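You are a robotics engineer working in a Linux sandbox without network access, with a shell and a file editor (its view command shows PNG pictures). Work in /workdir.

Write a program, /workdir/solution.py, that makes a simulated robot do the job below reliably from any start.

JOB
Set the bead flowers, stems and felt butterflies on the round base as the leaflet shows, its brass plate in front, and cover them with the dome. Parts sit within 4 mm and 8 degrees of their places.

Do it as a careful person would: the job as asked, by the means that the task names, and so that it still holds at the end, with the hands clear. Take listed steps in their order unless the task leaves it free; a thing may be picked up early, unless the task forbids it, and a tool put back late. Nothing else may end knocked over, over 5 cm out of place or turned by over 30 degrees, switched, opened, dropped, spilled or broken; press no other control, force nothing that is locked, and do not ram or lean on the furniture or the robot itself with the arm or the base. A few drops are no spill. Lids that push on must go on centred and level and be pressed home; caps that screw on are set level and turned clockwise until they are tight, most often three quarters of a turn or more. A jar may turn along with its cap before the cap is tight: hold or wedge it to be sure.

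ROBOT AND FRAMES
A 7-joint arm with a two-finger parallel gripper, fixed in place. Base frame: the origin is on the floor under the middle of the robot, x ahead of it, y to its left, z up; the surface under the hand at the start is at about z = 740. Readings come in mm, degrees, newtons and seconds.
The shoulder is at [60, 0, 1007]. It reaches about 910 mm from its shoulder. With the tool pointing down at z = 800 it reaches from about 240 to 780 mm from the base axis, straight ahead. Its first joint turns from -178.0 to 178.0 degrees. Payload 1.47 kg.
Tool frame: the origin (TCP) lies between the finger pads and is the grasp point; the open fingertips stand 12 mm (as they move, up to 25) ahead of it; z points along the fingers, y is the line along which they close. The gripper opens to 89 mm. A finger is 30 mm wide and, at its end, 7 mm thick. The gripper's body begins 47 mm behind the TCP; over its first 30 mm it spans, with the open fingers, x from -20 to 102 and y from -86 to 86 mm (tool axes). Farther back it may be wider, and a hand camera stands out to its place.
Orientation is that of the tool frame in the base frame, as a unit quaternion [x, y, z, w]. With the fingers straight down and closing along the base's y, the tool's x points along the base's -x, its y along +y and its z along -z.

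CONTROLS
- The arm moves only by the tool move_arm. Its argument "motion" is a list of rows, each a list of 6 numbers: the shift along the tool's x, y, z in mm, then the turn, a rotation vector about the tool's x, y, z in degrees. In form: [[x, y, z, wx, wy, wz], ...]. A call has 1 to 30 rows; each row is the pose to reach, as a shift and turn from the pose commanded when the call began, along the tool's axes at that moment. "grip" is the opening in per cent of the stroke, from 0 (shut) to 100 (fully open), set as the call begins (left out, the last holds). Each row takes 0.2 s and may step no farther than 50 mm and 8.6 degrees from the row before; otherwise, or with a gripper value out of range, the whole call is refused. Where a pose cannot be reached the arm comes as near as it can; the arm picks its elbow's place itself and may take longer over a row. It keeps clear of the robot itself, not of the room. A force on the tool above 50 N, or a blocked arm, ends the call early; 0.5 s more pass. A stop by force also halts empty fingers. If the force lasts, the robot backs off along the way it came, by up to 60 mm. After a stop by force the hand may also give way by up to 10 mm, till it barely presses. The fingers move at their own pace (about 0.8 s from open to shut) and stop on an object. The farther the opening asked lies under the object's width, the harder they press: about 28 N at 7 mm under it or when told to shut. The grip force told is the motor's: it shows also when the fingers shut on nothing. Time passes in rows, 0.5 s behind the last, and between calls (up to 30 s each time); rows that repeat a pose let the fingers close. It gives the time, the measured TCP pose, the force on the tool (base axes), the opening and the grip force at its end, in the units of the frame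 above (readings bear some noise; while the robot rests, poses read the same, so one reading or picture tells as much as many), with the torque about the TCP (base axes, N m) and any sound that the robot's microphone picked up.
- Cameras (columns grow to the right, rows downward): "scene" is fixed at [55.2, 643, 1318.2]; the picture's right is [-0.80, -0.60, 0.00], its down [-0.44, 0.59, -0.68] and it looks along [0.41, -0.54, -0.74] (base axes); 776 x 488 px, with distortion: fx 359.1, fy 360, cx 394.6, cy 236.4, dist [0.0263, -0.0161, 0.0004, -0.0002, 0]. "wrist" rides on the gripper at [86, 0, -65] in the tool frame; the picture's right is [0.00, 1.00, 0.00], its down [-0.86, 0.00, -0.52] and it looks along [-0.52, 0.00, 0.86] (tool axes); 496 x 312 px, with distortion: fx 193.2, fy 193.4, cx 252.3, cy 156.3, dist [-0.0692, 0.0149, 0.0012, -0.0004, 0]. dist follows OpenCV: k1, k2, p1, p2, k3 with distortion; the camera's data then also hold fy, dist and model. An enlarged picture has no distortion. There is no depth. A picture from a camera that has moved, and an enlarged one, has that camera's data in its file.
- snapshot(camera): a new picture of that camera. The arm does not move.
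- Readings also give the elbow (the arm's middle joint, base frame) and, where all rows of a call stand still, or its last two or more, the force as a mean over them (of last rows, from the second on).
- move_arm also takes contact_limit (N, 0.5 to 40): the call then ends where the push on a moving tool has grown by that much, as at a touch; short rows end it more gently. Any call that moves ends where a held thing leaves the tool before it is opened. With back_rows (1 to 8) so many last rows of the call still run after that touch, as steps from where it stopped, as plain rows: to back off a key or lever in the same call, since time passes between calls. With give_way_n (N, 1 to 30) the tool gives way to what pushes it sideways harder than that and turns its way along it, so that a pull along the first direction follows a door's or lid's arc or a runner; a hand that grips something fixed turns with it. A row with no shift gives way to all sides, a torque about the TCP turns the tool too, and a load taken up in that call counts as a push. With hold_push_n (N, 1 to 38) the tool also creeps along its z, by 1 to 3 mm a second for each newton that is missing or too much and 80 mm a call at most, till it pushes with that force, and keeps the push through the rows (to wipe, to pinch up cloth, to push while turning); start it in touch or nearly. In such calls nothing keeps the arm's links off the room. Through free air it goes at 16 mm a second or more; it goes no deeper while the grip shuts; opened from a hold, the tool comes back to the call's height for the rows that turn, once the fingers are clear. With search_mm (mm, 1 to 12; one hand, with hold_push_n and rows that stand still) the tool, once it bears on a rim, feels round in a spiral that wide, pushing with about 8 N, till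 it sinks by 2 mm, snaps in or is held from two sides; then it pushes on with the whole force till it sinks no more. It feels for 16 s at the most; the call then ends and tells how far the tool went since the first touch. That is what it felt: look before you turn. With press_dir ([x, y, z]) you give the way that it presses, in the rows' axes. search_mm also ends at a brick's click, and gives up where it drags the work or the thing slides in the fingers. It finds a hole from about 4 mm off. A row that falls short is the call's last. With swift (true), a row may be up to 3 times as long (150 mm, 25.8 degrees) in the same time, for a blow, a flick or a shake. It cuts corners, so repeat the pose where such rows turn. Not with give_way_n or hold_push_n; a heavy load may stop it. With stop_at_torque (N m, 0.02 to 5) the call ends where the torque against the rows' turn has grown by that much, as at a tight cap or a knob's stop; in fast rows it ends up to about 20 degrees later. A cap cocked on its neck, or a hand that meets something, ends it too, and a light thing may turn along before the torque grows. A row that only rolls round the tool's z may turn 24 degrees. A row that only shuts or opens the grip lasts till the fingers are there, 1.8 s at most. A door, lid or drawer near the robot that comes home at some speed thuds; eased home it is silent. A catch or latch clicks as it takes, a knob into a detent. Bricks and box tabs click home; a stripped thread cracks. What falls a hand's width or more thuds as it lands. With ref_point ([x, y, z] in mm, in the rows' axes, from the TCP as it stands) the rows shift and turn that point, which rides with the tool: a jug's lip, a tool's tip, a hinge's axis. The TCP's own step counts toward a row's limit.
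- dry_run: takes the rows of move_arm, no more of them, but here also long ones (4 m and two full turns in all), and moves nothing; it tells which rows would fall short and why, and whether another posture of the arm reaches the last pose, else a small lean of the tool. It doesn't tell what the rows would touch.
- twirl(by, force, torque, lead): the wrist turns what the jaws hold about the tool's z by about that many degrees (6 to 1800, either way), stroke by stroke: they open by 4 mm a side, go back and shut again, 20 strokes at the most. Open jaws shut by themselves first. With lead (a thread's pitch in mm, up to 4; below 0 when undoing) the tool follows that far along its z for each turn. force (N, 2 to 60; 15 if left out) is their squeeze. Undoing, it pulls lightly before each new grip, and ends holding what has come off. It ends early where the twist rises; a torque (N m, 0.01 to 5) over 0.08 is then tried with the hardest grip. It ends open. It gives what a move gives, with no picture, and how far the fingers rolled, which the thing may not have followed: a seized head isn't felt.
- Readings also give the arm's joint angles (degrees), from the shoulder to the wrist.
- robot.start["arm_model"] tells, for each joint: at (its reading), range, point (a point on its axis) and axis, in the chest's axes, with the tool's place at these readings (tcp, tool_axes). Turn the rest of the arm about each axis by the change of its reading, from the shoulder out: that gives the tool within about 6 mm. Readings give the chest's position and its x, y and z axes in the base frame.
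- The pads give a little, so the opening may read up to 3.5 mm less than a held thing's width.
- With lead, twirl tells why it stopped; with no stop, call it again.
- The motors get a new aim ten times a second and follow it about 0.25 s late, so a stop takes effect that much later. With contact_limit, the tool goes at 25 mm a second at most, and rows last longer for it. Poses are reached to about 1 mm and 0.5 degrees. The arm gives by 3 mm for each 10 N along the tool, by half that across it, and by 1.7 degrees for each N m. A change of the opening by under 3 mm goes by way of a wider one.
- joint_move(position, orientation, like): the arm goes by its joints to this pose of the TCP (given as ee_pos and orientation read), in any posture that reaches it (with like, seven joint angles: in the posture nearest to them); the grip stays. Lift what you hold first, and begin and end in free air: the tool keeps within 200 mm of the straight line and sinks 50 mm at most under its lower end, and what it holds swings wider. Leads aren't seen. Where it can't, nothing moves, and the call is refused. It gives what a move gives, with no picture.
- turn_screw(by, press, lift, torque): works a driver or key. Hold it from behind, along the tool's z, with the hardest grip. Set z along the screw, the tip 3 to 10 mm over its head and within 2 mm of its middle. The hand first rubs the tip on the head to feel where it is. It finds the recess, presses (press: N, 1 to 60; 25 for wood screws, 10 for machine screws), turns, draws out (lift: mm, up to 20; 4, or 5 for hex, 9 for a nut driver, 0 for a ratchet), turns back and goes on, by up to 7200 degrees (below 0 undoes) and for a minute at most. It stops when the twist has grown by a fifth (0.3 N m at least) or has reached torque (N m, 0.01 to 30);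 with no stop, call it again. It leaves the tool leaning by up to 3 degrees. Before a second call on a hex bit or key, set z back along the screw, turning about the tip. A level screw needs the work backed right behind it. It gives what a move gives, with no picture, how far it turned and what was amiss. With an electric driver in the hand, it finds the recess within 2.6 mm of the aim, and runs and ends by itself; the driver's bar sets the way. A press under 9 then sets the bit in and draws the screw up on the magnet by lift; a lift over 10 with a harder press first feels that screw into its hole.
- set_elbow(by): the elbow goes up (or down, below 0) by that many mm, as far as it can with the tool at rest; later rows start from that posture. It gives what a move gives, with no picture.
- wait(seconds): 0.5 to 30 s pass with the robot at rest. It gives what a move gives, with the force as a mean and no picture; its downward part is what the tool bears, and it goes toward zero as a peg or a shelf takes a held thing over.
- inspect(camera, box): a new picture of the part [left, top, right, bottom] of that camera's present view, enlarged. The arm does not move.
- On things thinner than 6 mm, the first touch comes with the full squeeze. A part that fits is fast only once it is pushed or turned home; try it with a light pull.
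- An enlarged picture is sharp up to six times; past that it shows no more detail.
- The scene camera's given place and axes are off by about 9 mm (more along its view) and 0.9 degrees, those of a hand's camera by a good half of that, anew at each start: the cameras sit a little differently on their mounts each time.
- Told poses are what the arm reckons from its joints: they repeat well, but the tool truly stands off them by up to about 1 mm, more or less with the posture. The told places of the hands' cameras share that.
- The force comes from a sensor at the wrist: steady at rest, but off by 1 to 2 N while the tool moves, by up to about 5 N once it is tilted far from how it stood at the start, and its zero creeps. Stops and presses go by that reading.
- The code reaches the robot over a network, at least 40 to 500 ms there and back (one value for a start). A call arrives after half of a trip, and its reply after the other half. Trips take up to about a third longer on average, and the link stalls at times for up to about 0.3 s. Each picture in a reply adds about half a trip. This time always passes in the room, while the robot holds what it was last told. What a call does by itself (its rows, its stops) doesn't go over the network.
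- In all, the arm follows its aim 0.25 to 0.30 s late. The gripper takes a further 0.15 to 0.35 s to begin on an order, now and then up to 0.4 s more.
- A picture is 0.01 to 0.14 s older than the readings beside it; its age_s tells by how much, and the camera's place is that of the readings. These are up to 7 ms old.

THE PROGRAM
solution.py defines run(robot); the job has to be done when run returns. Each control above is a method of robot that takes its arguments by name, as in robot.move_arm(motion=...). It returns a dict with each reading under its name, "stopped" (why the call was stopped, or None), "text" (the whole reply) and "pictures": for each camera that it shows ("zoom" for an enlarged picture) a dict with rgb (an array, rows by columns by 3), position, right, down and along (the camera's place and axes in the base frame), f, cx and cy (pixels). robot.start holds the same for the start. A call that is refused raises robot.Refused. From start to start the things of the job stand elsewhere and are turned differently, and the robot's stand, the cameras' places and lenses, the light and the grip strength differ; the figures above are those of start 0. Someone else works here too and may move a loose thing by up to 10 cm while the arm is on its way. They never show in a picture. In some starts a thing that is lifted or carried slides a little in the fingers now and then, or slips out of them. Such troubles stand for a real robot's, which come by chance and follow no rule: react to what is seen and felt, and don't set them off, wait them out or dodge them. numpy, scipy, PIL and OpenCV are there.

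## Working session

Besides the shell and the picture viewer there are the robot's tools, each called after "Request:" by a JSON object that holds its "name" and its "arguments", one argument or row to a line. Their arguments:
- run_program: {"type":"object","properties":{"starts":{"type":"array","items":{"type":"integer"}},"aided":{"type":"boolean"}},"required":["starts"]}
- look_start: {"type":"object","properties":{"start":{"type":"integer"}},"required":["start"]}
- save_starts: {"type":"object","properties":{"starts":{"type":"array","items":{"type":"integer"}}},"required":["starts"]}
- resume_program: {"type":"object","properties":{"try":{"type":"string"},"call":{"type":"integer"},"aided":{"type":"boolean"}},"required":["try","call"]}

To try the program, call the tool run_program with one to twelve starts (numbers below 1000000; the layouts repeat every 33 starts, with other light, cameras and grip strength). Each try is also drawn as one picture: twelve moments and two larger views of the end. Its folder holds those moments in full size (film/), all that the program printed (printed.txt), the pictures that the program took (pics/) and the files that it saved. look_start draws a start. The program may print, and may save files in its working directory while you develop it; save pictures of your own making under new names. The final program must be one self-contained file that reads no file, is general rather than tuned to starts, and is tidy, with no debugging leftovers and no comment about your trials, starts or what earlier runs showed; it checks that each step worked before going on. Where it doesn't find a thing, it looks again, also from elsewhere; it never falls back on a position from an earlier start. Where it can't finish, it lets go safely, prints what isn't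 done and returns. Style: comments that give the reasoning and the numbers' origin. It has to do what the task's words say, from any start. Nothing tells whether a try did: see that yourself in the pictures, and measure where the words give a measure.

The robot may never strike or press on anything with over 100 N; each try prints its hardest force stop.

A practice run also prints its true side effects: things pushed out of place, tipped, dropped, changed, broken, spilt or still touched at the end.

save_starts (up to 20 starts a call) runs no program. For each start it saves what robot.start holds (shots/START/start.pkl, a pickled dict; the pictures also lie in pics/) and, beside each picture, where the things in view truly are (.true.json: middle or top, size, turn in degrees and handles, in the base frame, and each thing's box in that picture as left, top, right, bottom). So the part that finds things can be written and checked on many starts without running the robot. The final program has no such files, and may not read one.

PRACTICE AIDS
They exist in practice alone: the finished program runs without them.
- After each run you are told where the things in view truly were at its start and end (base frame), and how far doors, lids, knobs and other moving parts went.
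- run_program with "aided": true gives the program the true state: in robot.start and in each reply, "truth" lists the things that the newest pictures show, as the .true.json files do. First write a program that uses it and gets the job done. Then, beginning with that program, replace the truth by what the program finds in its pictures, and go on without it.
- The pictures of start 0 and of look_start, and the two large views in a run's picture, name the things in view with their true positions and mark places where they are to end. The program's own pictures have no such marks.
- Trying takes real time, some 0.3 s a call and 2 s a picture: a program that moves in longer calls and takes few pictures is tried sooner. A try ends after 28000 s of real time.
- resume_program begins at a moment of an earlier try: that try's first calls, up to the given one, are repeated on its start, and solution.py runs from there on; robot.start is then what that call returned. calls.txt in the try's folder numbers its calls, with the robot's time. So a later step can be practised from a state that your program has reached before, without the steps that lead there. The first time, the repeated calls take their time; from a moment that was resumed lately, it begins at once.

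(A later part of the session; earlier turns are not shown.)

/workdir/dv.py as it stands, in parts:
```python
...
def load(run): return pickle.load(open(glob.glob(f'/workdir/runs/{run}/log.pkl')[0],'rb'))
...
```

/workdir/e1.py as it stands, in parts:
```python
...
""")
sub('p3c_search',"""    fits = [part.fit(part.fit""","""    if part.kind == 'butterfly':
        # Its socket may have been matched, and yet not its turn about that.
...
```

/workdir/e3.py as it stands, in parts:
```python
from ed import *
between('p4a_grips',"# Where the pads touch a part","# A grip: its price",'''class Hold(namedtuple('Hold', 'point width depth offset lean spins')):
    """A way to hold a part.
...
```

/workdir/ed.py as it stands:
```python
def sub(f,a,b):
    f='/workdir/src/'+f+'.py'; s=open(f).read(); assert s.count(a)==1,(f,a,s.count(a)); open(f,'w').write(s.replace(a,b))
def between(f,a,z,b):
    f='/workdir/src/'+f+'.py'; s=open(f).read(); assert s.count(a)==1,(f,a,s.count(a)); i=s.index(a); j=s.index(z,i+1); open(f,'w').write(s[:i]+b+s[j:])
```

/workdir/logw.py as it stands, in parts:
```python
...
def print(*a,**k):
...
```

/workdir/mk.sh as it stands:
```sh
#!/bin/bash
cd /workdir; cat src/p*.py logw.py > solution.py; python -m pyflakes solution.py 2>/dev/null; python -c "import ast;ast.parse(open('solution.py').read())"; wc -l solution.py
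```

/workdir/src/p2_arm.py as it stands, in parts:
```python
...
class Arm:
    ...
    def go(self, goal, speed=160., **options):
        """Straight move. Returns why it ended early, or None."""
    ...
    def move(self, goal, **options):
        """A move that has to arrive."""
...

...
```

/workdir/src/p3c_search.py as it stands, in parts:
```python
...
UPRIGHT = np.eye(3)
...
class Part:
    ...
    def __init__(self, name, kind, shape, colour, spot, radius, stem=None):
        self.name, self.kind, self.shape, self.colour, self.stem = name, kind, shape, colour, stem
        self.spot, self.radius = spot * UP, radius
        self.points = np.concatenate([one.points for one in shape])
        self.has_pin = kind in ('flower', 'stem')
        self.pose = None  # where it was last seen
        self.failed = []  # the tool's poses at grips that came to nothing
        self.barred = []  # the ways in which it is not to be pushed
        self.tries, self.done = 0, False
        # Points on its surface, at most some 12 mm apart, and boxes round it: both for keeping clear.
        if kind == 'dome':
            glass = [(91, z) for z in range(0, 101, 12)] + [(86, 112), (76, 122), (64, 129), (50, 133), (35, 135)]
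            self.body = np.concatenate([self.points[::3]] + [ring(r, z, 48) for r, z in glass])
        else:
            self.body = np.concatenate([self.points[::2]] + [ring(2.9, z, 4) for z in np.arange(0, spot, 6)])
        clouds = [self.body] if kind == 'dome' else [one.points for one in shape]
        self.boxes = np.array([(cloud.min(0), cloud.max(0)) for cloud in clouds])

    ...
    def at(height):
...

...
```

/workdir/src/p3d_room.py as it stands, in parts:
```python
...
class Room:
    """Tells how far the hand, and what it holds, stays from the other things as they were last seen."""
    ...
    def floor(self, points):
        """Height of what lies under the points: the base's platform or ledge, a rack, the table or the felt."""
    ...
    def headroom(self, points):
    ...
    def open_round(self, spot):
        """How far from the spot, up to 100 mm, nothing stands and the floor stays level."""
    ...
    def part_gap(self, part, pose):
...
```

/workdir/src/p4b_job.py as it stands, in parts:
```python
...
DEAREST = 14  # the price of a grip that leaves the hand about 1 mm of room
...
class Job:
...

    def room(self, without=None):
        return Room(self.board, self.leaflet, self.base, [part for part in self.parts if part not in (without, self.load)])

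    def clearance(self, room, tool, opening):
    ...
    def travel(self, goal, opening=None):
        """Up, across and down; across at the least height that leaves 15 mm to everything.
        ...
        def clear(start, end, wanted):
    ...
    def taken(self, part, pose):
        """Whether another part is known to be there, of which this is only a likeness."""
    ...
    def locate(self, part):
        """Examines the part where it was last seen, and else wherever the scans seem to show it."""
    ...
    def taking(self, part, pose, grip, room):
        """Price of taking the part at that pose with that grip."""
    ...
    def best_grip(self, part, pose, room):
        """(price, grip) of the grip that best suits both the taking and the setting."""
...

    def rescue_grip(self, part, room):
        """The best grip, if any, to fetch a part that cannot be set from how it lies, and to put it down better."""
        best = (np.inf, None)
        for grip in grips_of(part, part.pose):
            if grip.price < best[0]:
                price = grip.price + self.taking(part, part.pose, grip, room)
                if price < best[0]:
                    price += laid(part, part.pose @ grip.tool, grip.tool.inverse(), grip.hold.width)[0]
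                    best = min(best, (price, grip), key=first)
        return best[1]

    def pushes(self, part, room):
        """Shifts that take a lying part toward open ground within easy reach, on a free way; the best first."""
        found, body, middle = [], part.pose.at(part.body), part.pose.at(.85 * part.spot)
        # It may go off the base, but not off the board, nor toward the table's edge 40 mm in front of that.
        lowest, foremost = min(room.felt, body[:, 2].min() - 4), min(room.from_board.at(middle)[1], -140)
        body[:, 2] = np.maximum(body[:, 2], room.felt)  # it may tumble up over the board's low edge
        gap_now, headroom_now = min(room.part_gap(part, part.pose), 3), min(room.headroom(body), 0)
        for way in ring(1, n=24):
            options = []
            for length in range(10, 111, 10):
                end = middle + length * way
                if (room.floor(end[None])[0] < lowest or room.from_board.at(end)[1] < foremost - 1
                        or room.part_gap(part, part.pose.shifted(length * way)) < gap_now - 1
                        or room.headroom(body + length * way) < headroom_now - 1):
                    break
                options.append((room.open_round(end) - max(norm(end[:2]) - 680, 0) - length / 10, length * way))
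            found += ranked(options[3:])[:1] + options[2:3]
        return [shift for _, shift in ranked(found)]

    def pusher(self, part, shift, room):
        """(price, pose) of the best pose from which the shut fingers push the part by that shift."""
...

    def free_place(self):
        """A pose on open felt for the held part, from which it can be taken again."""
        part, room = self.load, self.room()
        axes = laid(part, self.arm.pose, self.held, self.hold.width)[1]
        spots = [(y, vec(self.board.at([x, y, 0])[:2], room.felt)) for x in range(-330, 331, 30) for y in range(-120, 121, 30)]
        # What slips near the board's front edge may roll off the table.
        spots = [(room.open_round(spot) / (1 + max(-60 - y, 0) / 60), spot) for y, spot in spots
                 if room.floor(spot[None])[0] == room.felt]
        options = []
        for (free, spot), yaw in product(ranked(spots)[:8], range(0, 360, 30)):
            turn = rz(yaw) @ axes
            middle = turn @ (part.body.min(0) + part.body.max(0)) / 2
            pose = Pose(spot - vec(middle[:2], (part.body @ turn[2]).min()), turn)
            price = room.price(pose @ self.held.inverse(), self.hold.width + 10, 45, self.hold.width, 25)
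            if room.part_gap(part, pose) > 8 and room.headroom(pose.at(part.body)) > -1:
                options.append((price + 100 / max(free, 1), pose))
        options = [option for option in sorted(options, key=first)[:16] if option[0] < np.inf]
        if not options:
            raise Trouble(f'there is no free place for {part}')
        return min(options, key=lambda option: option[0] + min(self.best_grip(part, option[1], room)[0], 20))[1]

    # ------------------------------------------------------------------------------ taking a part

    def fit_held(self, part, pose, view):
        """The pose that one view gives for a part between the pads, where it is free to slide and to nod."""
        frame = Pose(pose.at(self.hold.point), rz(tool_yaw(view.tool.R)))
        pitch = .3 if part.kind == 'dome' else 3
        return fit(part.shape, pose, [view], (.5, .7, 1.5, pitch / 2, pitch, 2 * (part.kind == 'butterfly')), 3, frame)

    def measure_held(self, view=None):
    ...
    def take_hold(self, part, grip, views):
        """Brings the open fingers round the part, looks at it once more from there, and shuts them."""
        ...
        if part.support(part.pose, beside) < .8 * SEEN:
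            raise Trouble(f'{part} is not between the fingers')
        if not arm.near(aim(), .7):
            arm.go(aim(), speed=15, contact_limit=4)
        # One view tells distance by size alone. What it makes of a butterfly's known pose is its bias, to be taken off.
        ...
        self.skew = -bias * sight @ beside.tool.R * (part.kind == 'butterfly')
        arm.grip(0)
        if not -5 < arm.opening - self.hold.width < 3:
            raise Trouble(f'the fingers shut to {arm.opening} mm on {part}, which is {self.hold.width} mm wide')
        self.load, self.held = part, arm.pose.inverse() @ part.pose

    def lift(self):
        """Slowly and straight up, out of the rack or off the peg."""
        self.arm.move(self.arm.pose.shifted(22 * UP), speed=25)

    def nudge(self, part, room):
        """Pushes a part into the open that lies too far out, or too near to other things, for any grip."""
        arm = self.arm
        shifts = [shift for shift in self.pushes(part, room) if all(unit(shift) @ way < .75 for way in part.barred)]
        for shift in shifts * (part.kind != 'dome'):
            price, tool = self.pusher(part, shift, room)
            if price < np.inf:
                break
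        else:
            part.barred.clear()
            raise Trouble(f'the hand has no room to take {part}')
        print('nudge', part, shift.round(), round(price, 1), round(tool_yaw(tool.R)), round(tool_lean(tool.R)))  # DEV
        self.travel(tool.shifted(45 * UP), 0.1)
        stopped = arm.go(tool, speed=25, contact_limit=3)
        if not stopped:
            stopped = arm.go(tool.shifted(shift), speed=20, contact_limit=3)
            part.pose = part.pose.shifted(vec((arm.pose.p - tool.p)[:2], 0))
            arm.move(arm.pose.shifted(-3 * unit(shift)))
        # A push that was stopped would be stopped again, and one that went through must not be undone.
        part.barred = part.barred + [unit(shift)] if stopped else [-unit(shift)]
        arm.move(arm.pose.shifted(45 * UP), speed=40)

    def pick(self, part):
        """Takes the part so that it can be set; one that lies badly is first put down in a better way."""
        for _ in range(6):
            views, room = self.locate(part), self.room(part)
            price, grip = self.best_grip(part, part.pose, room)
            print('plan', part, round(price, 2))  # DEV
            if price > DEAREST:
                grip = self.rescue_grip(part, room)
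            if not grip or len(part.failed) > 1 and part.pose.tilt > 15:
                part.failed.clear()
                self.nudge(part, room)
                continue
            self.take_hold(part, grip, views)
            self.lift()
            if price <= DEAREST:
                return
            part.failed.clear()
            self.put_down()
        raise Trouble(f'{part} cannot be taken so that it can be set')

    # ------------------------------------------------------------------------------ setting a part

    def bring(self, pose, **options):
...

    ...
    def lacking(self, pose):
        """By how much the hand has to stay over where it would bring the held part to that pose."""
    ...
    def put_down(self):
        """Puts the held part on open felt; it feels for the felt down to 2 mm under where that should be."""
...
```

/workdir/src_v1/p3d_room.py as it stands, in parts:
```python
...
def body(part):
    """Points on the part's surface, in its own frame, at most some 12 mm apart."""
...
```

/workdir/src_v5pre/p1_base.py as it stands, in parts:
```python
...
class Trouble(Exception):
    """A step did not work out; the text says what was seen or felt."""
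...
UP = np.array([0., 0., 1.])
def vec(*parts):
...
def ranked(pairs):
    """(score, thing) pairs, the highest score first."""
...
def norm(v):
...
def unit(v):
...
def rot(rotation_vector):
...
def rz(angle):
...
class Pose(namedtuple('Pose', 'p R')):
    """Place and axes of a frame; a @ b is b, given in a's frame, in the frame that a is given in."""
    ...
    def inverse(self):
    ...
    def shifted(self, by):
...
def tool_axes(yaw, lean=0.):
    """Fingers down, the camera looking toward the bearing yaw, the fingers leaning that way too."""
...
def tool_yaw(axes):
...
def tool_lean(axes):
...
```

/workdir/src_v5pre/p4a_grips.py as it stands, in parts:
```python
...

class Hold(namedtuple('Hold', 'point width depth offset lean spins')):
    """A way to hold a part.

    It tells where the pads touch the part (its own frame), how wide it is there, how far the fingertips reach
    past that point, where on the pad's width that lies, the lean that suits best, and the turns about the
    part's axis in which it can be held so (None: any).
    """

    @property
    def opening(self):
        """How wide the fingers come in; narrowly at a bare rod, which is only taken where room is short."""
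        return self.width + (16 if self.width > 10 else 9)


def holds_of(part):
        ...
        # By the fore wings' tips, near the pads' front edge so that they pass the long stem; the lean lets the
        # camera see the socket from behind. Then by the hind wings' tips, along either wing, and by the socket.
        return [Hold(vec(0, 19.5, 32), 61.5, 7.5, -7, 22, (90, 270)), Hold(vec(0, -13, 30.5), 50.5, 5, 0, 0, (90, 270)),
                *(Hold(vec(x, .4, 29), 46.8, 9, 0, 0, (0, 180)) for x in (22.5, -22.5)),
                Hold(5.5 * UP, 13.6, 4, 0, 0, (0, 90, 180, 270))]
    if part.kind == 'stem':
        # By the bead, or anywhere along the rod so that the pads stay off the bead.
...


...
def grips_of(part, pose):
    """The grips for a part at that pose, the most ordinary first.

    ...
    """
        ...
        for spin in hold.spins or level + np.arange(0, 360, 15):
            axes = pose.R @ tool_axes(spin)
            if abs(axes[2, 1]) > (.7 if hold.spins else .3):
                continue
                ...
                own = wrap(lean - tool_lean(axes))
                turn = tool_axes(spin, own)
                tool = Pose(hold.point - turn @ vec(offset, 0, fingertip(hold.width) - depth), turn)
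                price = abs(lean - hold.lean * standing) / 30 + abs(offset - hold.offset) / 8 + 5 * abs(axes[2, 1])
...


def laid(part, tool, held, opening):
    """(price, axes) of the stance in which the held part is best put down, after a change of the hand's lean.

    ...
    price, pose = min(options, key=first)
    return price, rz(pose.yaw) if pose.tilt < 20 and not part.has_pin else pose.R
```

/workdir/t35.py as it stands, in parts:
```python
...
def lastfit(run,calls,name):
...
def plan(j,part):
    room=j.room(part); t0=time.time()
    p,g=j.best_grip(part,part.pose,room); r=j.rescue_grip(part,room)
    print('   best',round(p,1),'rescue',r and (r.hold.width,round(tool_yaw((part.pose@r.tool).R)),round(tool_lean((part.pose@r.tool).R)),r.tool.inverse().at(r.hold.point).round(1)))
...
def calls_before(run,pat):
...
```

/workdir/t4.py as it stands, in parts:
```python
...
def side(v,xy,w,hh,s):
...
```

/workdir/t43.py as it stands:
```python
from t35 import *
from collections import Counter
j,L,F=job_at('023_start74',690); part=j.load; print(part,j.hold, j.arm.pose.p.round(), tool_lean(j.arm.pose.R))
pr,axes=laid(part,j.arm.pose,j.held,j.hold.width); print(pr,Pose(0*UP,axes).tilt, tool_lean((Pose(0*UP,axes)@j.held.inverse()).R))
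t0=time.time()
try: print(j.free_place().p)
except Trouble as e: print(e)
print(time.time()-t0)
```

```bash
cd /workdir && rm -rf src_v5 && cp -r src src_v5 && cat > e4.py <<'E'
from ed import *
sub('p4a_grips','''class Hold(namedtuple('Hold', 'point width depth offset lean spins')):
    """A way to hold a part.

    It tells where the pads touch the part (its own frame), how wide it is there, how far the fingertips reach
    past that point, where on the pad's width that lies, the lean that suits best, and the turns about the
    part's axis in which it can be held so (None: any).
    """

    @property
    def opening(self):
        """How wide the fingers come in; narrowly at a bare rod, which is only taken where room is short."""
''','''class Hold(namedtuple('Hold', 'point width depth offset lean spins axes', defaults=[UPRIGHT])):
    """A way to hold a part.

    It tells where the pads touch the part (its own frame), how wide it is there, how far the fingertips reach
    past that point, where on the pad's width that lies, the lean that suits best, the turns about the part's
    axis in which it can be held so (None: any), and the axes of the piece that is held, if not the part's own.
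    """

    @property
    def opening(self):
        """How wide the fingers come in; narrowly at a bare rod or a wing, which are only taken where room is short."""
''')
sub('p4a_grips','''        # camera see the socket from behind. Then by the hind wings' tips, along either wing, and by the socket.
''','''        # camera see the socket from behind. Then by the hind wings' tips, along either wing, by the socket,
        # and flat by the wing that stands up when the butterfly lies on its side.
''')
sub('p4a_grips','''                Hold(5.5 * UP, 13.6, 4, 0, 0, (0, 90, 180, 270))]
''','''                Hold(5.5 * UP, 13.6, 4, 0, 0, (0, 90, 180, 270)),
                *(Hold(vec(side * 23, 10, 29.2), 4, 6, 0, 0, (90, 270), rot([0, side * 63, 0])) for side in (1, -1))]
''')
sub('p4a_grips','''            axes = pose.R @ tool_axes(spin)
''','''            axes = pose.R @ hold.axes @ tool_axes(spin)
''')
sub('p4a_grips','''                turn = tool_axes(spin, own)
''','''                turn = hold.axes @ tool_axes(spin, own)
''')
sub('p4a_grips','''    return price, rz(pose.yaw) if pose.tilt < 20 and not part.has_pin else pose.R''',
'''    # The hand tilts aside as well to make a part stand straight, unless that takes it past its greatest lean.
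    stands = pose.tilt < 20 and not part.has_pin and tool_lean(rz(pose.yaw) @ held.R.T) > -64
    return price, rz(pose.yaw) if stands else pose.R''')

sub('p3c_search','''        self.barred = []  # the ways in which it is not to be pushed
''','''        self.pushed = []  # from where and which way it has been pushed
''')
sub('p4b_job','''    def room(self, without=None):
        return Room(self.board, self.leaflet, self.base, [part for part in self.parts if part not in (without, self.load)])
''','''    def room(self, *without):
        others = [part for part in self.parts if part not in (*without, self.load)]
        return Room(self.board, self.leaflet, self.base, others)
''')
between('p4b_job','    def rescue_grip(','    def pushes(','''    def rescue_grip(self, part, pose, room):
        """(price, grip) of the best grip to fetch a part that cannot be set from that pose, and to put it down better."""
        best = (np.inf, None)
        for grip in grips_of(part, pose):
            if grip.price < best[0]:
                price = grip.price + self.taking(part, pose, grip, room)
                if price < best[0]:
                    price += laid(part, pose @ grip.tool, grip.tool.inverse(), grip.hold.width)[0]
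                    best = min(best, (price, grip), key=first)
        return best

    def hindrance(self, part):
        """A loose butterfly or the dome, which can be put elsewhere, and without which the part could be taken."""
        for other in self.parts:
            if (other is not part and other.pose and not other.done and not other.has_pin
                    and self.rescue_grip(part, part.pose, self.room(part, other))[1]
                    and self.rescue_grip(other, other.pose, self.room(other))[1]):
                return other
        return None

''')
between('p4b_job','    def free_place(','    # ------------------------------------------------------------------------------ taking a part','''    def free_place(self):
        """A pose on open felt for the held part, from which it can be taken again; at the worst, as it hangs."""
        part, room, width = self.load, self.room(), self.hold.width

        def outlook(option):
            """The price of putting down, and that of the next grip."""
            price = self.best_grip(part, option[1], room)[0]
            return option[0] + (price if price <= DEAREST else DEAREST + min(self.rescue_grip(part, option[1], room)[0], 30))

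        spots = [(y, vec(self.board.at([x, y, 0])[:2], room.felt)) for x in range(-330, 331, 30) for y in range(-120, 121, 30)]
        # What slips near the board's front edge may roll off the table.
        spots = ranked((room.open_round(spot) / (1 + max(-60 - y, 0) / 60), spot) for y, spot in spots
                       if room.floor(spot[None])[0] == room.felt)
        stances = laid(part, self.arm.pose, self.held, width)[1], (self.arm.pose @ self.held).R
        for axes, count in product(stances, (8, 40)):
            options = []
            for (free, spot), yaw in product(spots[:count], range(0, 360, 30)):
                turn = rz(yaw) @ axes
                middle = turn @ (part.body.min(0) + part.body.max(0)) / 2
                pose = Pose(spot - vec(middle[:2], (part.body @ turn[2]).min()), turn)
                price = room.price(pose @ self.held.inverse(), width + 10, 45, width, 25)
                if price < np.inf and room.part_gap(part, pose) > 8 and room.headroom(pose.at(part.body)) > -1:
                    options.append((price + 100 / max(free, 1), pose))
            if options:
                return min(sorted(options, key=first)[:16], key=outlook)[1]
        raise Trouble(f'there is no free place for {part}')

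''')
between('p4b_job','    def nudge(','    # ------------------------------------------------------------------------------ setting a part','''    def nudge(self, part, room):
        """Pushes a part into the open that lies too far out, or too near to other things, for any grip."""
        arm, here = self.arm, part.pose.at(part.spot)
        # A push that left the part where it lies would fail again, and the last one that moved it must not be undone.
        barred = [way for start, way in part.pushed if norm(start - here) < 10]
        barred += [-way for start, way in part.pushed if norm(start - here) >= 10][-1:]
        shifts = [shift for shift in self.pushes(part, room) if all(unit(shift) @ way < .75 for way in barred)]
        for shift in shifts * (part.kind != 'dome'):
            price, tool = self.pusher(part, shift, room)
            if price < np.inf:
                break
        else:
            part.pushed.clear()
            raise Trouble(f'the hand has no room to take {part}')
        print('nudge', part, shift.round(), round(price, 1), round(tool_yaw(tool.R)), round(tool_lean(tool.R)))  # DEV
        part.pushed.append((here, unit(shift)))
        self.travel(tool.shifted(45 * UP), 0.1)
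        if not arm.go(tool, speed=25, contact_limit=3):
            arm.go(tool.shifted(shift), speed=20, contact_limit=3)
            part.pose = part.pose.shifted(vec((arm.pose.p - tool.p)[:2], 0))
            arm.move(arm.pose.shifted(-3 * unit(shift)))
        arm.move(arm.pose.shifted(45 * UP), speed=40)

    def shift(self, part, views):
        """Puts the part down in the open, and in a better stance if it can; tells whether there was a grip for that."""
        grip = self.rescue_grip(part, part.pose, self.room(part))[1]
        if grip:
            self.take_hold(part, grip, views)
            self.lift()
            part.failed.clear()
            self.put_down()
        return bool(grip)

    def pick(self, part):
        """Takes the part so that it can be set. One that lies badly is first moved, or else what hinders that."""
        for _ in range(6):
            views, room = self.locate(part), self.room(part)
            price, grip = self.best_grip(part, part.pose, room)
            print('plan', part, round(price, 2))  # DEV
            if len(part.failed) > 1 and part.pose.tilt > 15:
                part.failed.clear()
                self.nudge(part, room)
            elif price <= DEAREST:
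                self.take_hold(part, grip, views)
                return self.lift()
            elif not self.shift(part, views):
                other = self.hindrance(part)
                if not (other and self.shift(other, self.locate(other))):
                    self.nudge(part, self.room(part))
        raise Trouble(f'{part} cannot be taken so that it can be set')

''')
E
python e4.py && ./mk.sh && sed -i 's/r=j.rescue_grip(part,room)/r=j.rescue_grip(part,part.pose,room)[1]/' t35.py && python t43.py && cat > t44.py <<'E'
from t35 import *
for run,name,pat in (('023_start77','orange','examine the orange butterfly [0.78 0.77]'),('023_start75','orange','examine the orange butterfly [0.83 0.8 ]'),('023_start75','orange','examine the orange butterfly [0.66 0.65]'),('023_start75','purple','examine the purple butterfly [0.85 0.77]'),('023_start75','purple','examine the purple butterfly [0.59 0.61]')):
    calls=calls_before(run,pat); j,L,part,pose,views=lastfit(run,calls,name); part.pose=pose; j.load=None; print(run,part,part.pose.p.round(),round(part.pose.tilt),j.board.inverse().at(part.pose.p).round()); plan(j,part)
    pr,g=j.rescue_grip(part,part.pose,j.room(part)); t0=time.time()
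    if not g: print('   hindrance',j.hindrance(part),time.time()-t0)
    else:
        j.load,j.hold,j.held=part,g.hold,g.tool.inverse(); j.arm.pose=part.pose@g.tool; p=j.free_place(); print('   place',j.board.inverse().at(p.p).round(),round(p.tilt),round(j.lacking(p),1),round(time.time()-t0,1))
        part.pose=p; j.load=None; plan(j,part)
E
python t44.py
```

```text
2209 solution.py
the purple butterfly Hold(point=array([  0. , -13. ,  30.5]), width=50.5, depth=5, offset=0, lean=0, spins=(90, 270), axes=array([[1., 0., 0.],
       [0., 1., 0.],
       [0., 0., 1.]])) [409. 600. 815.] -26.521100679655053
2.837150387981289 17.022902327887735 -60.00000000000002
[181.10678957 647.2856205  751.63485391]
10.754207611083984
023_start77 the orange butterfly [382. 655. 784.] 176 [-169.   72.   34.]
   best inf rescue None
   push 23 [ 35. -20.   0.] 4.7 -15
   t 10.7
   hindrance the purple butterfly 2.1078765392303467
023_start75 the orange butterfly [279. 808. 754.] 53 [-299.  154.    4.]
   best inf rescue (4, -93, -36, array([-0. ,  0. , 18.6]))
   t 0.4
   place [-333.  -15.   15.] 63 -41.0 19.6
   best inf rescue (46.8, 57, 6, array([-0. ,  0. , 14.1]))
   t 0.4
023_start75 the orange butterfly [239. 811. 752.] 52 [-329.  128.    2.]
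   best inf rescue (4, 58, 37, array([ 0. ,  0. , 18.6]))
   t 0.5
   place [-136.  -36.   18.] 64 -42.2 21.1
   best inf rescue (46.8, -62, 6, array([-0. ,  0. , 14.1]))
   t 1.2
023_start75 the purple butterfly [385. 683. 757.] 55 [-135.  142.    7.]
   best inf rescue (4, -105, -18, array([ 0. ,  0. , 18.6]))
   t 0.6
   place [-300.   15.   15.] 63 -45.8 12.9
   best inf rescue (46.8, 45, 6, array([-0. ,  0. , 14.1]))
   t 0.4
023_start75 the purple butterfly [371. 720. 756.] 54 [-172.  159.    6.]
   best inf rescue (4, -122, -18, array([ 0. ,  0. , 18.6]))
   t 0.7
   place [-295.  -15.   14.] 63 -45.7 13.1
   best inf rescue (46.8, 28, 6, array([-0. ,  0. , 14.1]))
   t 0.4
```

```bash
cd /workdir && cat > e4.py <<'E'
from ed import *
sub('p4b_job','''            arm.grip(0)
            self.hold = self.hold._replace(width=arm.opening)
            if arm.opening < 2.5:
                self.load.failed.clear()
                self.load = self.held = None
''','''            arm.grip(0)
            # A wing is too thin for the opening to tell that it is gone.
            if arm.opening < 2.5 and self.hold.width > 5:
                self.load.failed.clear()
                self.load = self.held = None
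            self.hold = self.hold._replace(width=arm.opening)
''')
E
python e4.py && ./mk.sh && echo "3 5 orange blue purple" > drops.txt
```

```text
2210 solution.py
```

Request:
{"name": "run_program", "arguments": {
  "starts": [99,100,101,102,103,104,105,106,107,108,109,110],
  "aided": true
}}

```text
start 99: the program ran to its end; ended at 1169 s after 546 calls; force stops 0; side effects: none; picture: runs/024_start99/film.png
truly, at the start (base frame, mm): round walnut base middle [449.0, 414.0, 765.0], turned -45.0 degrees; red bead flower middle [498.0, 159.0, 765.0], turned -45.0 degrees; yellow bead flower middle [544.0, 113.0, 765.0], turned -45.0 degrees; pink bead flower middle [436.0, 213.0, 765.0], turned -139.0 degrees; short brass stem middle [201.0, 456.0, 776.0], turned -45.0 degrees; orange felt butterfly middle [283.0, 658.0, 781.0], turned -45.0 degrees; medium brass stem middle [163.0, 495.0, 788.0], turned -45.0 degrees; blue felt butterfly middle [251.0, 541.0, 781.0], turned -45.0 degrees; long brass stem middle [240.0, 417.0, 800.0], turned -45.0 degrees; purple felt butterfly middle [364.0, 576.0, 781.0], turned -45.0 degrees; clear display dome middle [622.0, 248.0, 831.0], turned -45.0 degrees; grey bead board middle [414.0, 378.0, 757.0], turned -45.0 degrees
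truly, at the end (base frame, mm): round walnut base middle [449.0, 414.0, 765.0], turned -45.0 degrees; red bead flower middle [411.0, 376.0, 780.0], turned -30.0 degrees; yellow bead flower middle [438.0, 474.0, 780.0], turned 0.0 degrees; pink bead flower middle [509.0, 403.0, 780.0], turned -123.0 degrees; orange felt butterfly middle [462.0, 376.0, 822.0], turned -45.0 degrees; medium brass stem middle [411.0, 427.0, 802.0], turned -75.0 degrees; blue felt butterfly middle [411.0, 427.0, 846.0], turned -45.0 degrees; purple felt butterfly middle [465.0, 429.0, 871.0], turned -45.0 degrees; clear display dome middle [450.0, 414.0, 853.0], turned -14.0 degrees; grey bead board middle [414.0, 378.0, 757.0], turned -45.0 degrees; dome display leaflet middle [588.0, 593.0, 873.0], turned -44.0 degrees
Trouble: a move ended early (the held thing left the tool)
Trouble: the orange butterfly is not between the fingers
Trouble: a move ended early (the held thing left the tool)
Trouble: a move ended early (the held thing left the tool)
Done: all parts are set and covered.

start 100: the program ran to its end; ended at 1066 s after 581 calls; force stops 0; side effects: none; picture: runs/024_start100/film.png
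truly, at the start (base frame, mm): round walnut base middle [449.0, 414.0, 765.0], turned -45.0 degrees; red bead flower middle [498.0, 159.0, 765.0], turned -45.0 degrees; yellow bead flower middle [544.0, 113.0, 765.0], turned -45.0 degrees; pink bead flower middle [453.0, 205.0, 765.0], turned -45.0 degrees; short brass stem middle [201.0, 456.0, 776.0], turned -45.0 degrees; orange felt butterfly middle [283.0, 658.0, 781.0], turned -45.0 degrees; medium brass stem middle [163.0, 495.0, 788.0], turned -45.0 degrees; blue felt butterfly middle [251.0, 541.0, 781.0], turned -45.0 degrees; long brass stem middle [240.0, 417.0, 800.0], turned -45.0 degrees; purple felt butterfly middle [364.0, 576.0, 781.0], turned -45.0 degrees; clear display dome middle [631.0, 230.0, 831.0], turned 38.0 degrees
truly, at the end (base frame, mm): round walnut base middle [449.0, 414.0, 765.0], turned -45.0 degrees; red bead flower middle [411.0, 377.0, 780.0], turned -15.0 degrees; yellow bead flower middle [439.0, 473.0, 780.0], turned 0.0 degrees; pink bead flower middle [509.0, 403.0, 780.0], turned -15.0 degrees; orange felt butterfly middle [461.0, 376.0, 822.0], turned -45.0 degrees; medium brass stem middle [411.0, 426.0, 802.0], turned -73.0 degrees; blue felt butterfly middle [411.0, 427.0, 846.0], turned -44.0 degrees; long brass stem middle [465.0, 430.0, 815.0], turned -60.0 degrees; purple felt butterfly middle [465.0, 430.0, 871.0], turned -44.0 degrees; clear display dome middle [450.0, 414.0, 853.0], turned 69.0 degrees; grey bead board middle [414.0, 378.0, 757.0], turned -45.0 degrees; dome display leaflet middle [637.0, 558.0, 873.0], turned -46.0 degrees
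Trouble: a move ended early (the held thing left the tool)
Trouble: a move ended early (the held thing left the tool)
Trouble: a move ended early (stopped in row 10: the held thing left the tool; the commanded pose is now the measured one)
Trouble: a move ended early (the held thing left the tool)
Done: all parts are set and covered.

start 101: the program ran to its end; ended at 1066 s after 518 calls; force stops 0; side effects: none; picture: runs/024_start101/film.png
truly, at the start (base frame, mm): round walnut base middle [520.0, 484.0, 765.0], turned -45.0 degrees; red bead flower middle [569.0, 230.0, 765.0], turned -45.0 degrees; yellow bead flower middle [597.0, 184.0, 765.0], turned 118.0 degrees; pink bead flower middle [508.0, 286.0, 765.0], turned 27.0 degrees; short brass stem middle [272.0, 527.0, 776.0], turned -45.0 degrees; orange felt butterfly middle [354.0, 728.0, 781.0], turned -45.0 degrees; medium brass stem middle [233.0, 566.0, 788.0], turned -45.0 degrees; blue felt butterfly middle [322.0, 612.0, 781.0], turned -45.0 degrees; long brass stem middle [311.0, 488.0, 800.0], turned -45.0 degrees; purple felt butterfly middle [435.0, 647.0, 781.0], turned -45.0 degrees; clear display dome middle [693.0, 318.0, 831.0], turned -45.0 degrees
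truly, at the end (base frame, mm): round walnut base middle [520.0, 484.0, 765.0], turned -45.0 degrees; red bead flower middle [483.0, 447.0, 780.0], turned -30.0 degrees; yellow bead flower middle [510.0, 545.0, 780.0], turned 132.0 degrees; pink bead flower middle [580.0, 474.0, 780.0], turned 29.0 degrees; orange felt butterfly middle [533.0, 447.0, 822.0], turned -45.0 degrees; medium brass stem middle [482.0, 497.0, 802.0], turned -63.0 degrees; blue felt butterfly middle [482.0, 497.0, 846.0], turned -44.0 degrees; long brass stem middle [536.0, 500.0, 815.0], turned -61.0 degrees; purple felt butterfly middle [536.0, 500.0, 871.0], turned -45.0 degrees; clear display dome middle [520.0, 484.0, 853.0], turned -15.0 degrees; grey bead board middle [484.0, 449.0, 757.0], turned -45.0 degrees; dome display leaflet middle [681.0, 655.0, 873.0], turned -40.0 degrees
Trouble: a move ended early (the held thing left the tool)
Trouble: a move ended early (the held thing left the tool)
Trouble: a move ended early (the held thing left the tool)
Done: all parts are set and covered.

start 102: the program ran to its end; ended at 1480 s after 709 calls; force stops 0; side effects: none; picture: runs/024_start102/film.png
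truly, at the start (base frame, mm): round walnut base middle [449.0, 343.0, 765.0], turned -45.0 degrees; red bead flower middle [499.0, 88.0, 765.0], turned -45.0 degrees; yellow bead flower middle [544.0, 42.0, 765.0], turned -45.0 degrees; pink bead flower middle [442.0, 142.0, 765.0], turned 179.0 degrees; short brass stem middle [202.0, 385.0, 776.0], turned -45.0 degrees; orange felt butterfly middle [283.0, 587.0, 781.0], turned -45.0 degrees; medium brass stem middle [163.0, 424.0, 788.0], turned -45.0 degrees; blue felt butterfly middle [251.0, 470.0, 781.0], turned -45.0 degrees; long brass stem middle [240.0, 346.0, 800.0], turned -45.0 degrees; purple felt butterfly middle [364.0, 506.0, 781.0], turned -45.0 degrees; clear display dome middle [622.0, 177.0, 831.0], turned -45.0 degrees; grey bead board middle [414.0, 308.0, 757.0], turned -45.0 degrees; dome display leaflet middle [661.0, 465.0, 873.0], turned -43.0 degrees
truly, at the end (base frame, mm): round walnut base middle [449.0, 343.0, 765.0], turned -45.0 degrees; red bead flower middle [411.0, 305.0, 780.0], turned -15.0 degrees; yellow bead flower middle [438.0, 403.0, 780.0], turned -1.0 degrees; pink bead flower middle [509.0, 333.0, 780.0], turned -93.0 degrees; short brass stem middle [462.0, 305.0, 790.0], turned -57.0 degrees; orange felt butterfly middle [462.0, 305.0, 822.0], turned -45.0 degrees; medium brass stem middle [411.0, 355.0, 802.0], turned -85.0 degrees; blue felt butterfly middle [410.0, 356.0, 846.0], turned -44.0 degrees; long brass stem middle [464.0, 359.0, 815.0], turned -60.0 degrees; purple felt butterfly middle [464.0, 359.0, 871.0], turned -45.0 degrees; clear display dome middle [450.0, 343.0, 853.0], turned -15.0 degrees; grey bead board middle [414.0, 308.0,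 757.0], turned -45.0 degrees; dome display leaflet middle [661.0, 465.0, 873.0], turned -43.0 degrees
Trouble: the pink flower is not between the fingers
Trouble: a move ended early (stopped in row 20: the held thing left the tool; the commanded pose is now the measured one)
Trouble: a move ended early (the held thing left the tool)
Trouble: a move ended early (the held thing left the tool)
Trouble: a move ended early (stopped in row 15: the held thing left the tool; the commanded pose is now the measured one)
Trouble: a move ended early (the held thing left the tool)
Done: all parts are set and covered.

start 103: the program ran to its end; ended at 78 s after 40 calls; force stops 0; side effects: none; picture: runs/024_start103/film.png
truly, at the start (base frame, mm): round walnut base middle [399.0, 460.0, 765.0], turned 47.0 degrees; red bead flower middle [498.0, 230.0, 765.0], turned -45.0 degrees; yellow bead flower middle [544.0, 184.0, 765.0], turned -45.0 degrees; pink bead flower middle [453.0, 276.0, 765.0], turned -45.0 degrees; short brass stem middle [201.0, 527.0, 776.0], turned -45.0 degrees; orange felt butterfly middle [283.0, 728.0, 781.0], turned -45.0 degrees; medium brass stem middle [163.0, 566.0, 788.0], turned -45.0 degrees; blue felt butterfly middle [251.0, 612.0, 781.0], turned -45.0 degrees; long brass stem middle [240.0, 488.0, 800.0], turned -45.0 degrees; purple felt butterfly middle [364.0, 647.0, 781.0], turned -45.0 degrees; clear display dome middle [622.0, 318.0, 831.0], turned -45.0 degrees; grey bead board middle [414.0, 449.0, 757.0], turned -45.0 degrees
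truly, at the end (base frame, mm): round walnut base middle [399.0, 460.0, 765.0], turned 47.0 degrees; red bead flower middle [498.0, 230.0, 765.0], turned -45.0 degrees; yellow bead flower middle [544.0, 184.0, 765.0], turned -45.0 degrees; pink bead flower middle [453.0, 276.0, 765.0], turned -45.0 degrees; short brass stem middle [201.0, 527.0, 776.0], turned -45.0 degrees; orange felt butterfly middle [283.0, 728.0, 781.0], turned -45.0 degrees; medium brass stem middle [163.0, 566.0, 788.0], turned -45.0 degrees; blue felt butterfly middle [251.0, 612.0, 781.0], turned -45.0 degrees; long brass stem middle [240.0, 488.0, 800.0], turned -45.0 degrees; purple felt butterfly middle [364.0, 647.0, 781.0], turned -45.0 degrees; clear display dome middle [622.0, 318.0, 831.0], turned -45.0 degrees; grey bead board middle [414.0, 449.0, 757.0], turned -45.0 degrees; dome display leaflet middle [583.0, 661.0, 873.0], turned -46.0 degrees
Trouble: a move ended early (it fell short)
Trouble: a move ended early (it fell short)
Trouble: a move ended early (it fell short)
Not done: the whole display

start 104: the program ran to its end; ended at 947 s after 504 calls; force stops 0; side effects: none; picture: runs/024_start104/film.png
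truly, at the start (base frame, mm): round walnut base middle [414.0, 378.0, 765.0], turned -45.0 degrees; red bead flower middle [463.0, 124.0, 765.0], turned -45.0 degrees; yellow bead flower middle [509.0, 78.0, 765.0], turned -45.0 degrees; pink bead flower middle [417.0, 170.0, 765.0], turned -45.0 degrees; short brass stem middle [166.0, 421.0, 776.0], turned -45.0 degrees; orange felt butterfly middle [247.0, 622.0, 781.0], turned -45.0 degrees; medium brass stem middle [127.0, 460.0, 788.0], turned -45.0 degrees; blue felt butterfly middle [216.0, 506.0, 781.0], turned -45.0 degrees; long brass stem middle [205.0, 382.0, 800.0], turned -45.0 degrees; purple felt butterfly middle [329.0, 541.0, 781.0], turned -45.0 degrees; clear display dome middle [587.0, 212.0, 831.0], turned -45.0 degrees; grey bead board middle [378.0, 343.0, 757.0], turned -45.0 degrees
truly, at the end (base frame, mm): round walnut base middle [414.0, 378.0, 765.0], turned -45.0 degrees; red bead flower middle [376.0, 341.0, 780.0], turned -30.0 degrees; yellow bead flower middle [403.0, 439.0, 780.0], turned 15.0 degrees; pink bead flower middle [474.0, 368.0, 780.0], turned -15.0 degrees; orange felt butterfly middle [427.0, 340.0, 822.0], turned -45.0 degrees; blue felt butterfly middle [376.0, 392.0, 846.0], turned -45.0 degrees; purple felt butterfly middle [429.0, 394.0, 871.0], turned -45.0 degrees; clear display dome middle [415.0, 379.0, 853.0], turned -15.0 degrees; grey bead board middle [378.0, 343.0, 757.0], turned -45.0 degrees; dome display leaflet middle [552.0, 569.0, 873.0], turned -42.0 degrees
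Trouble: a move ended early (the held thing left the tool)
Trouble: a move ended early (the held thing left the tool)
Trouble: a move ended early (the held thing left the tool)
Done: all parts are set and covered.

start 105: the program ran to its end; ended at 981 s after 519 calls; force stops 0; side effects: none; picture: runs/024_start105/film.png
truly, at the start (base frame, mm): round walnut base middle [414.0, 378.0, 765.0], turned -45.0 degrees; red bead flower middle [469.0, 140.0, 765.0], turned 120.0 degrees; yellow bead flower middle [509.0, 78.0, 765.0], turned -45.0 degrees; pink bead flower middle [417.0, 170.0, 765.0], turned -45.0 degrees; short brass stem middle [166.0, 421.0, 776.0], turned -45.0 degrees; orange felt butterfly middle [247.0, 622.0, 781.0], turned -45.0 degrees; medium brass stem middle [127.0, 460.0, 788.0], turned -45.0 degrees; blue felt butterfly middle [216.0, 506.0, 781.0], turned -45.0 degrees; long brass stem middle [205.0, 382.0, 800.0], turned -45.0 degrees; purple felt butterfly middle [329.0, 541.0, 781.0], turned -45.0 degrees; clear display dome middle [587.0, 212.0, 831.0], turned -45.0 degrees; grey bead board middle [378.0, 343.0, 757.0], turned -45.0 degrees; dome display leaflet middle [567.0, 560.0, 873.0], turned -50.0 degrees
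truly, at the end (base frame, mm): round walnut base middle [414.0, 378.0, 765.0], turned -45.0 degrees; red bead flower middle [376.0, 340.0, 780.0], turned 150.0 degrees; yellow bead flower middle [403.0, 438.0, 780.0], turned 0.0 degrees; pink bead flower middle [474.0, 367.0, 780.0], turned -15.0 degrees; orange felt butterfly middle [427.0, 340.0, 822.0], turned -45.0 degrees; medium brass stem middle [375.0, 392.0, 802.0], turned -90.0 degrees; blue felt butterfly middle [375.0, 392.0, 846.0], turned -45.0 degrees; long brass stem middle [429.0, 394.0, 815.0], turned -54.0 degrees; purple felt butterfly middle [429.0, 394.0, 871.0], turned -45.0 degrees; clear display dome middle [414.0, 379.0, 853.0], turned -15.0 degrees; grey bead board middle [378.0, 343.0, 757.0], turned -45.0 degrees; dome display leaflet middle [567.0, 560.0, 873.0], turned -50.0 degrees
Trouble: a move ended early (the held thing left the tool)
Trouble: a move ended early (the held thing left the tool)
Trouble: a move ended early (the held thing left the tool)
Trouble: the purple butterfly is not between the fingers
Done: all parts are set and covered.

start 106: the program ran to its end; ended at 976 s after 520 calls; force stops 0; side effects: none; picture: runs/024_start106/film.png
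truly, at the start (base frame, mm): round walnut base middle [520.0, 414.0, 765.0], turned -45.0 degrees; red bead flower middle [569.0, 159.0, 765.0], turned -45.0 degrees; yellow bead flower middle [619.0, 97.0, 765.0], turned 147.0 degrees; pink bead flower middle [512.0, 221.0, 765.0], turned -21.0 degrees; short brass stem middle [272.0, 456.0, 776.0], turned -45.0 degrees; orange felt butterfly middle [354.0, 658.0, 781.0], turned -45.0 degrees; medium brass stem middle [233.0, 495.0, 788.0], turned -45.0 degrees; blue felt butterfly middle [322.0, 541.0, 781.0], turned -45.0 degrees; long brass stem middle [311.0, 417.0, 800.0], turned -45.0 degrees; purple felt butterfly middle [435.0, 576.0, 781.0], turned -45.0 degrees; clear display dome middle [693.0, 248.0, 831.0], turned -45.0 degrees
truly, at the end (base frame, mm): round walnut base middle [520.0, 414.0, 765.0], turned -45.0 degrees; red bead flower middle [483.0, 376.0, 780.0], turned -15.0 degrees; yellow bead flower middle [509.0, 474.0, 780.0], turned -171.0 degrees; pink bead flower middle [580.0, 403.0, 780.0], turned 41.0 degrees; orange felt butterfly middle [532.0, 375.0, 822.0], turned -45.0 degrees; blue felt butterfly middle [482.0, 427.0, 846.0], turned -44.0 degrees; long brass stem middle [536.0, 429.0, 815.0], turned -62.0 degrees; purple felt butterfly middle [536.0, 430.0, 871.0], turned -45.0 degrees; clear display dome middle [520.0, 414.0, 853.0], turned -14.0 degrees; grey bead board middle [484.0, 378.0, 757.0], turned -45.0 degrees; dome display leaflet middle [670.0, 587.0, 873.0], turned -48.0 degrees
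Trouble: a move ended early (the held thing left the tool)
Trouble: a move ended early (the held thing left the tool)
Trouble: a move ended early (the held thing left the tool)
Done: all parts are set and covered.

start 107: the program ran to its end; ended at 1101 s after 572 calls; force stops 0; side effects: none; picture: runs/024_start107/film.png
truly, at the start (base frame, mm): round walnut base middle [387.0, 437.0, 765.0], turned -146.0 degrees; red bead flower middle [463.0, 194.0, 765.0], turned -45.0 degrees; yellow bead flower middle [509.0, 148.0, 765.0], turned -45.0 degrees; pink bead flower middle [417.0, 240.0, 765.0], turned -45.0 degrees; short brass stem middle [166.0, 491.0, 776.0], turned -45.0 degrees; orange felt butterfly middle [248.0, 693.0, 781.0], turned -45.0 degrees; medium brass stem middle [127.0, 530.0, 788.0], turned -45.0 degrees; blue felt butterfly middle [216.0, 576.0, 781.0], turned -45.0 degrees; long brass stem middle [205.0, 453.0, 800.0], turned -45.0 degrees; purple felt butterfly middle [329.0, 612.0, 781.0], turned -45.0 degrees; clear display dome middle [587.0, 283.0, 831.0], turned -45.0 degrees; grey bead board middle [378.0, 414.0, 757.0], turned -45.0 degrees; dome display leaflet middle [545.0, 646.0, 873.0], turned -43.0 degrees
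truly, at the end (base frame, mm): round walnut base middle [387.0, 443.0, 765.0], turned -46.0 degrees; red bead flower middle [349.0, 406.0, 780.0], turned 55.0 degrees; yellow bead flower middle [378.0, 504.0, 780.0], turned 125.0 degrees; pink bead flower middle [447.0, 433.0, 780.0], turned 85.0 degrees; orange felt butterfly middle [399.0, 406.0, 822.0], turned -45.0 degrees; medium brass stem middle [349.0, 457.0, 802.0], turned -78.0 degrees; blue felt butterfly middle [349.0, 457.0, 846.0], turned -45.0 degrees; long brass stem middle [403.0, 459.0, 815.0], turned -62.0 degrees; purple felt butterfly middle [403.0, 460.0, 871.0], turned -45.0 degrees; clear display dome middle [388.0, 444.0, 853.0], turned -15.0 degrees; grey bead board middle [378.0, 414.0, 757.0], turned -45.0 degrees; dome display leaflet middle [545.0, 646.0, 873.0], turned -43.0 degrees
Trouble: a move ended early (the held thing left the tool)
Trouble: a move ended early (the held thing left the tool)
Trouble: a move ended early (the held thing left the tool)
Done: all parts are set and covered.

start 108: the program ran to its end; ended at 1144 s after 552 calls; force stops 0; side effects: none; picture: runs/024_start108/film.png
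truly, at the start (base frame, mm): round walnut base middle [414.0, 520.0, 765.0], turned -45.0 degrees; red bead flower middle [463.0, 265.0, 765.0], turned -45.0 degrees; yellow bead flower middle [509.0, 219.0, 765.0], turned -45.0 degrees; pink bead flower middle [417.0, 311.0, 765.0], turned -45.0 degrees; short brass stem middle [170.0, 540.0, 776.0], turned -5.0 degrees; orange felt butterfly middle [247.0, 764.0, 781.0], turned -45.0 degrees; medium brass stem middle [127.0, 601.0, 788.0], turned -45.0 degrees; blue felt butterfly middle [216.0, 647.0, 781.0], turned -45.0 degrees; long brass stem middle [205.0, 523.0, 800.0], turned -45.0 degrees; purple felt butterfly middle [329.0, 682.0, 781.0], turned -45.0 degrees; clear display dome middle [572.0, 364.0, 831.0], turned -51.0 degrees
truly, at the end (base frame, mm): round walnut base middle [414.0, 520.0, 765.0], turned -45.0 degrees; red bead flower middle [376.0, 483.0, 780.0], turned -15.0 degrees; yellow bead flower middle [403.0, 580.0, 780.0], turned 0.0 degrees; pink bead flower middle [473.0, 510.0, 780.0], turned 60.0 degrees; orange felt butterfly middle [427.0, 482.0, 822.0], turned -45.0 degrees; blue felt butterfly middle [376.0, 533.0, 846.0], turned -45.0 degrees; purple felt butterfly middle [429.0, 535.0, 871.0], turned -45.0 degrees; clear display dome middle [413.0, 521.0, 853.0], turned -22.0 degrees; grey bead board middle [378.0, 484.0, 757.0], turned -45.0 degrees; dome display leaflet middle [579.0, 684.0, 873.0], turned -50.0 degrees
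Trouble: a move ended early (the held thing left the tool)
Trouble: the orange butterfly is not between the fingers
Trouble: a move ended early (the held thing left the tool)
Trouble: a move ended early (stopped in row 1: the held thing left the tool; the commanded pose is now the measured one)
Trouble: a move ended early (the held thing left the tool)
Done: all parts are set and covered.

start 109: the program ran to its end; ended at 909 s after 475 calls; force stops 0; side effects: none; picture: runs/024_start109/film.png
truly, at the start (base frame, mm): round walnut base middle [378.0, 414.0, 765.0], turned -45.0 degrees; red bead flower middle [428.0, 159.0, 765.0], turned -45.0 degrees; yellow bead flower middle [474.0, 113.0, 765.0], turned -45.0 degrees; pink bead flower middle [364.0, 214.0, 765.0], turned -162.0 degrees; short brass stem middle [117.0, 443.0, 776.0], turned -139.0 degrees; orange felt butterfly middle [212.0, 658.0, 781.0], turned -45.0 degrees; medium brass stem middle [92.0, 495.0, 788.0], turned -45.0 degrees; blue felt butterfly middle [180.0, 541.0, 781.0], turned -45.0 degrees; long brass stem middle [170.0, 417.0, 800.0], turned -45.0 degrees; purple felt butterfly middle [293.0, 576.0, 781.0], turned -45.0 degrees; clear display dome middle [551.0, 248.0, 831.0], turned -45.0 degrees; grey bead board middle [343.0, 378.0, 757.0], turned -45.0 degrees; dome display leaflet middle [589.0, 515.0, 873.0], turned -46.0 degrees
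truly, at the end (base frame, mm): round walnut base middle [378.0, 414.0, 765.0], turned -45.0 degrees; red bead flower middle [340.0, 376.0, 780.0], turned -30.0 degrees; yellow bead flower middle [368.0, 474.0, 780.0], turned 0.0 degrees; pink bead flower middle [438.0, 403.0, 780.0], turned -147.0 degrees; orange felt butterfly middle [391.0, 376.0, 822.0], turned -45.0 degrees; blue felt butterfly middle [340.0, 427.0, 846.0], turned -45.0 degrees; long brass stem middle [394.0, 429.0, 815.0], turned -62.0 degrees; purple felt butterfly middle [394.0, 430.0, 871.0], turned -45.0 degrees; clear display dome middle [378.0, 414.0, 853.0], turned -15.0 degrees; grey bead board middle [343.0, 378.0, 757.0], turned -45.0 degrees; dome display leaflet middle [589.0, 515.0, 873.0], turned -46.0 degrees
Trouble: a move ended early (the held thing left the tool)
Trouble: a move ended early (the held thing left the tool)
Trouble: a move ended early (the held thing left the tool)
Done: all parts are set and covered.

start 110: the program ran to its end; ended at 1081 s after 454 calls; force stops 0; side effects: none; picture: runs/024_start110/film.png
truly, at the start (base frame, mm): round walnut base middle [484.0, 520.0, 765.0], turned -45.0 degrees; red bead flower middle [534.0, 265.0, 765.0], turned -45.0 degrees; yellow bead flower middle [567.0, 209.0, 765.0], turned -148.0 degrees; pink bead flower middle [488.0, 311.0, 765.0], turned -45.0 degrees; short brass stem middle [237.0, 562.0, 776.0], turned -45.0 degrees; orange felt butterfly middle [318.0, 764.0, 781.0], turned -45.0 degrees; medium brass stem middle [198.0, 601.0, 788.0], turned -45.0 degrees; blue felt butterfly middle [286.0, 647.0, 781.0], turned -45.0 degrees; long brass stem middle [276.0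, 523.0, 800.0], turned -45.0 degrees; purple felt butterfly middle [399.0, 682.0, 781.0], turned -45.0 degrees; clear display dome middle [658.0, 354.0, 831.0], turned -45.0 degrees
truly, at the end (base frame, mm): round walnut base middle [484.0, 520.0, 765.0], turned -45.0 degrees; red bead flower middle [447.0, 482.0, 780.0], turned -30.0 degrees; yellow bead flower middle [474.0, 580.0, 780.0], turned -134.0 degrees; pink bead flower middle [544.0, 509.0, 780.0], turned -30.0 degrees; short brass stem middle [497.0, 482.0, 790.0], turned -47.0 degrees; orange felt butterfly middle [348.0, 823.0, 762.0], turned 4.0 degrees; medium brass stem middle [446.0, 533.0, 802.0], turned -73.0 degrees; blue felt butterfly middle [446.0, 533.0, 846.0], turned -44.0 degrees; long brass stem middle [500.0, 536.0, 815.0], turned -59.0 degrees; purple felt butterfly middle [500.0, 536.0, 871.0], turned -45.0 degrees; clear display dome middle [658.0, 354.0, 831.0], turned -45.0 degrees; grey bead board middle [449.0, 484.0, 757.0], turned -45.0 degrees; dome display leaflet middle [680.0, 648.0, 873.0], turned -44.0 degrees
Trouble: a move ended early (the held thing left the tool)
Trouble: the hand has no room to take the orange butterfly
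Trouble: the hand has no room to take the orange butterfly
Trouble: the hand has no room to take the orange butterfly
Trouble: the hand has no room to take the orange butterfly
Trouble: the hand has no room to take the orange butterfly
Trouble: the hand has no room to take the orange butterfly
Trouble: a move ended early (the held thing left the tool)
Trouble: a move ended early (the held thing left the tool)
Trouble: the purple butterfly is not between the fingers
Not done: the orange butterfly, the dome
```

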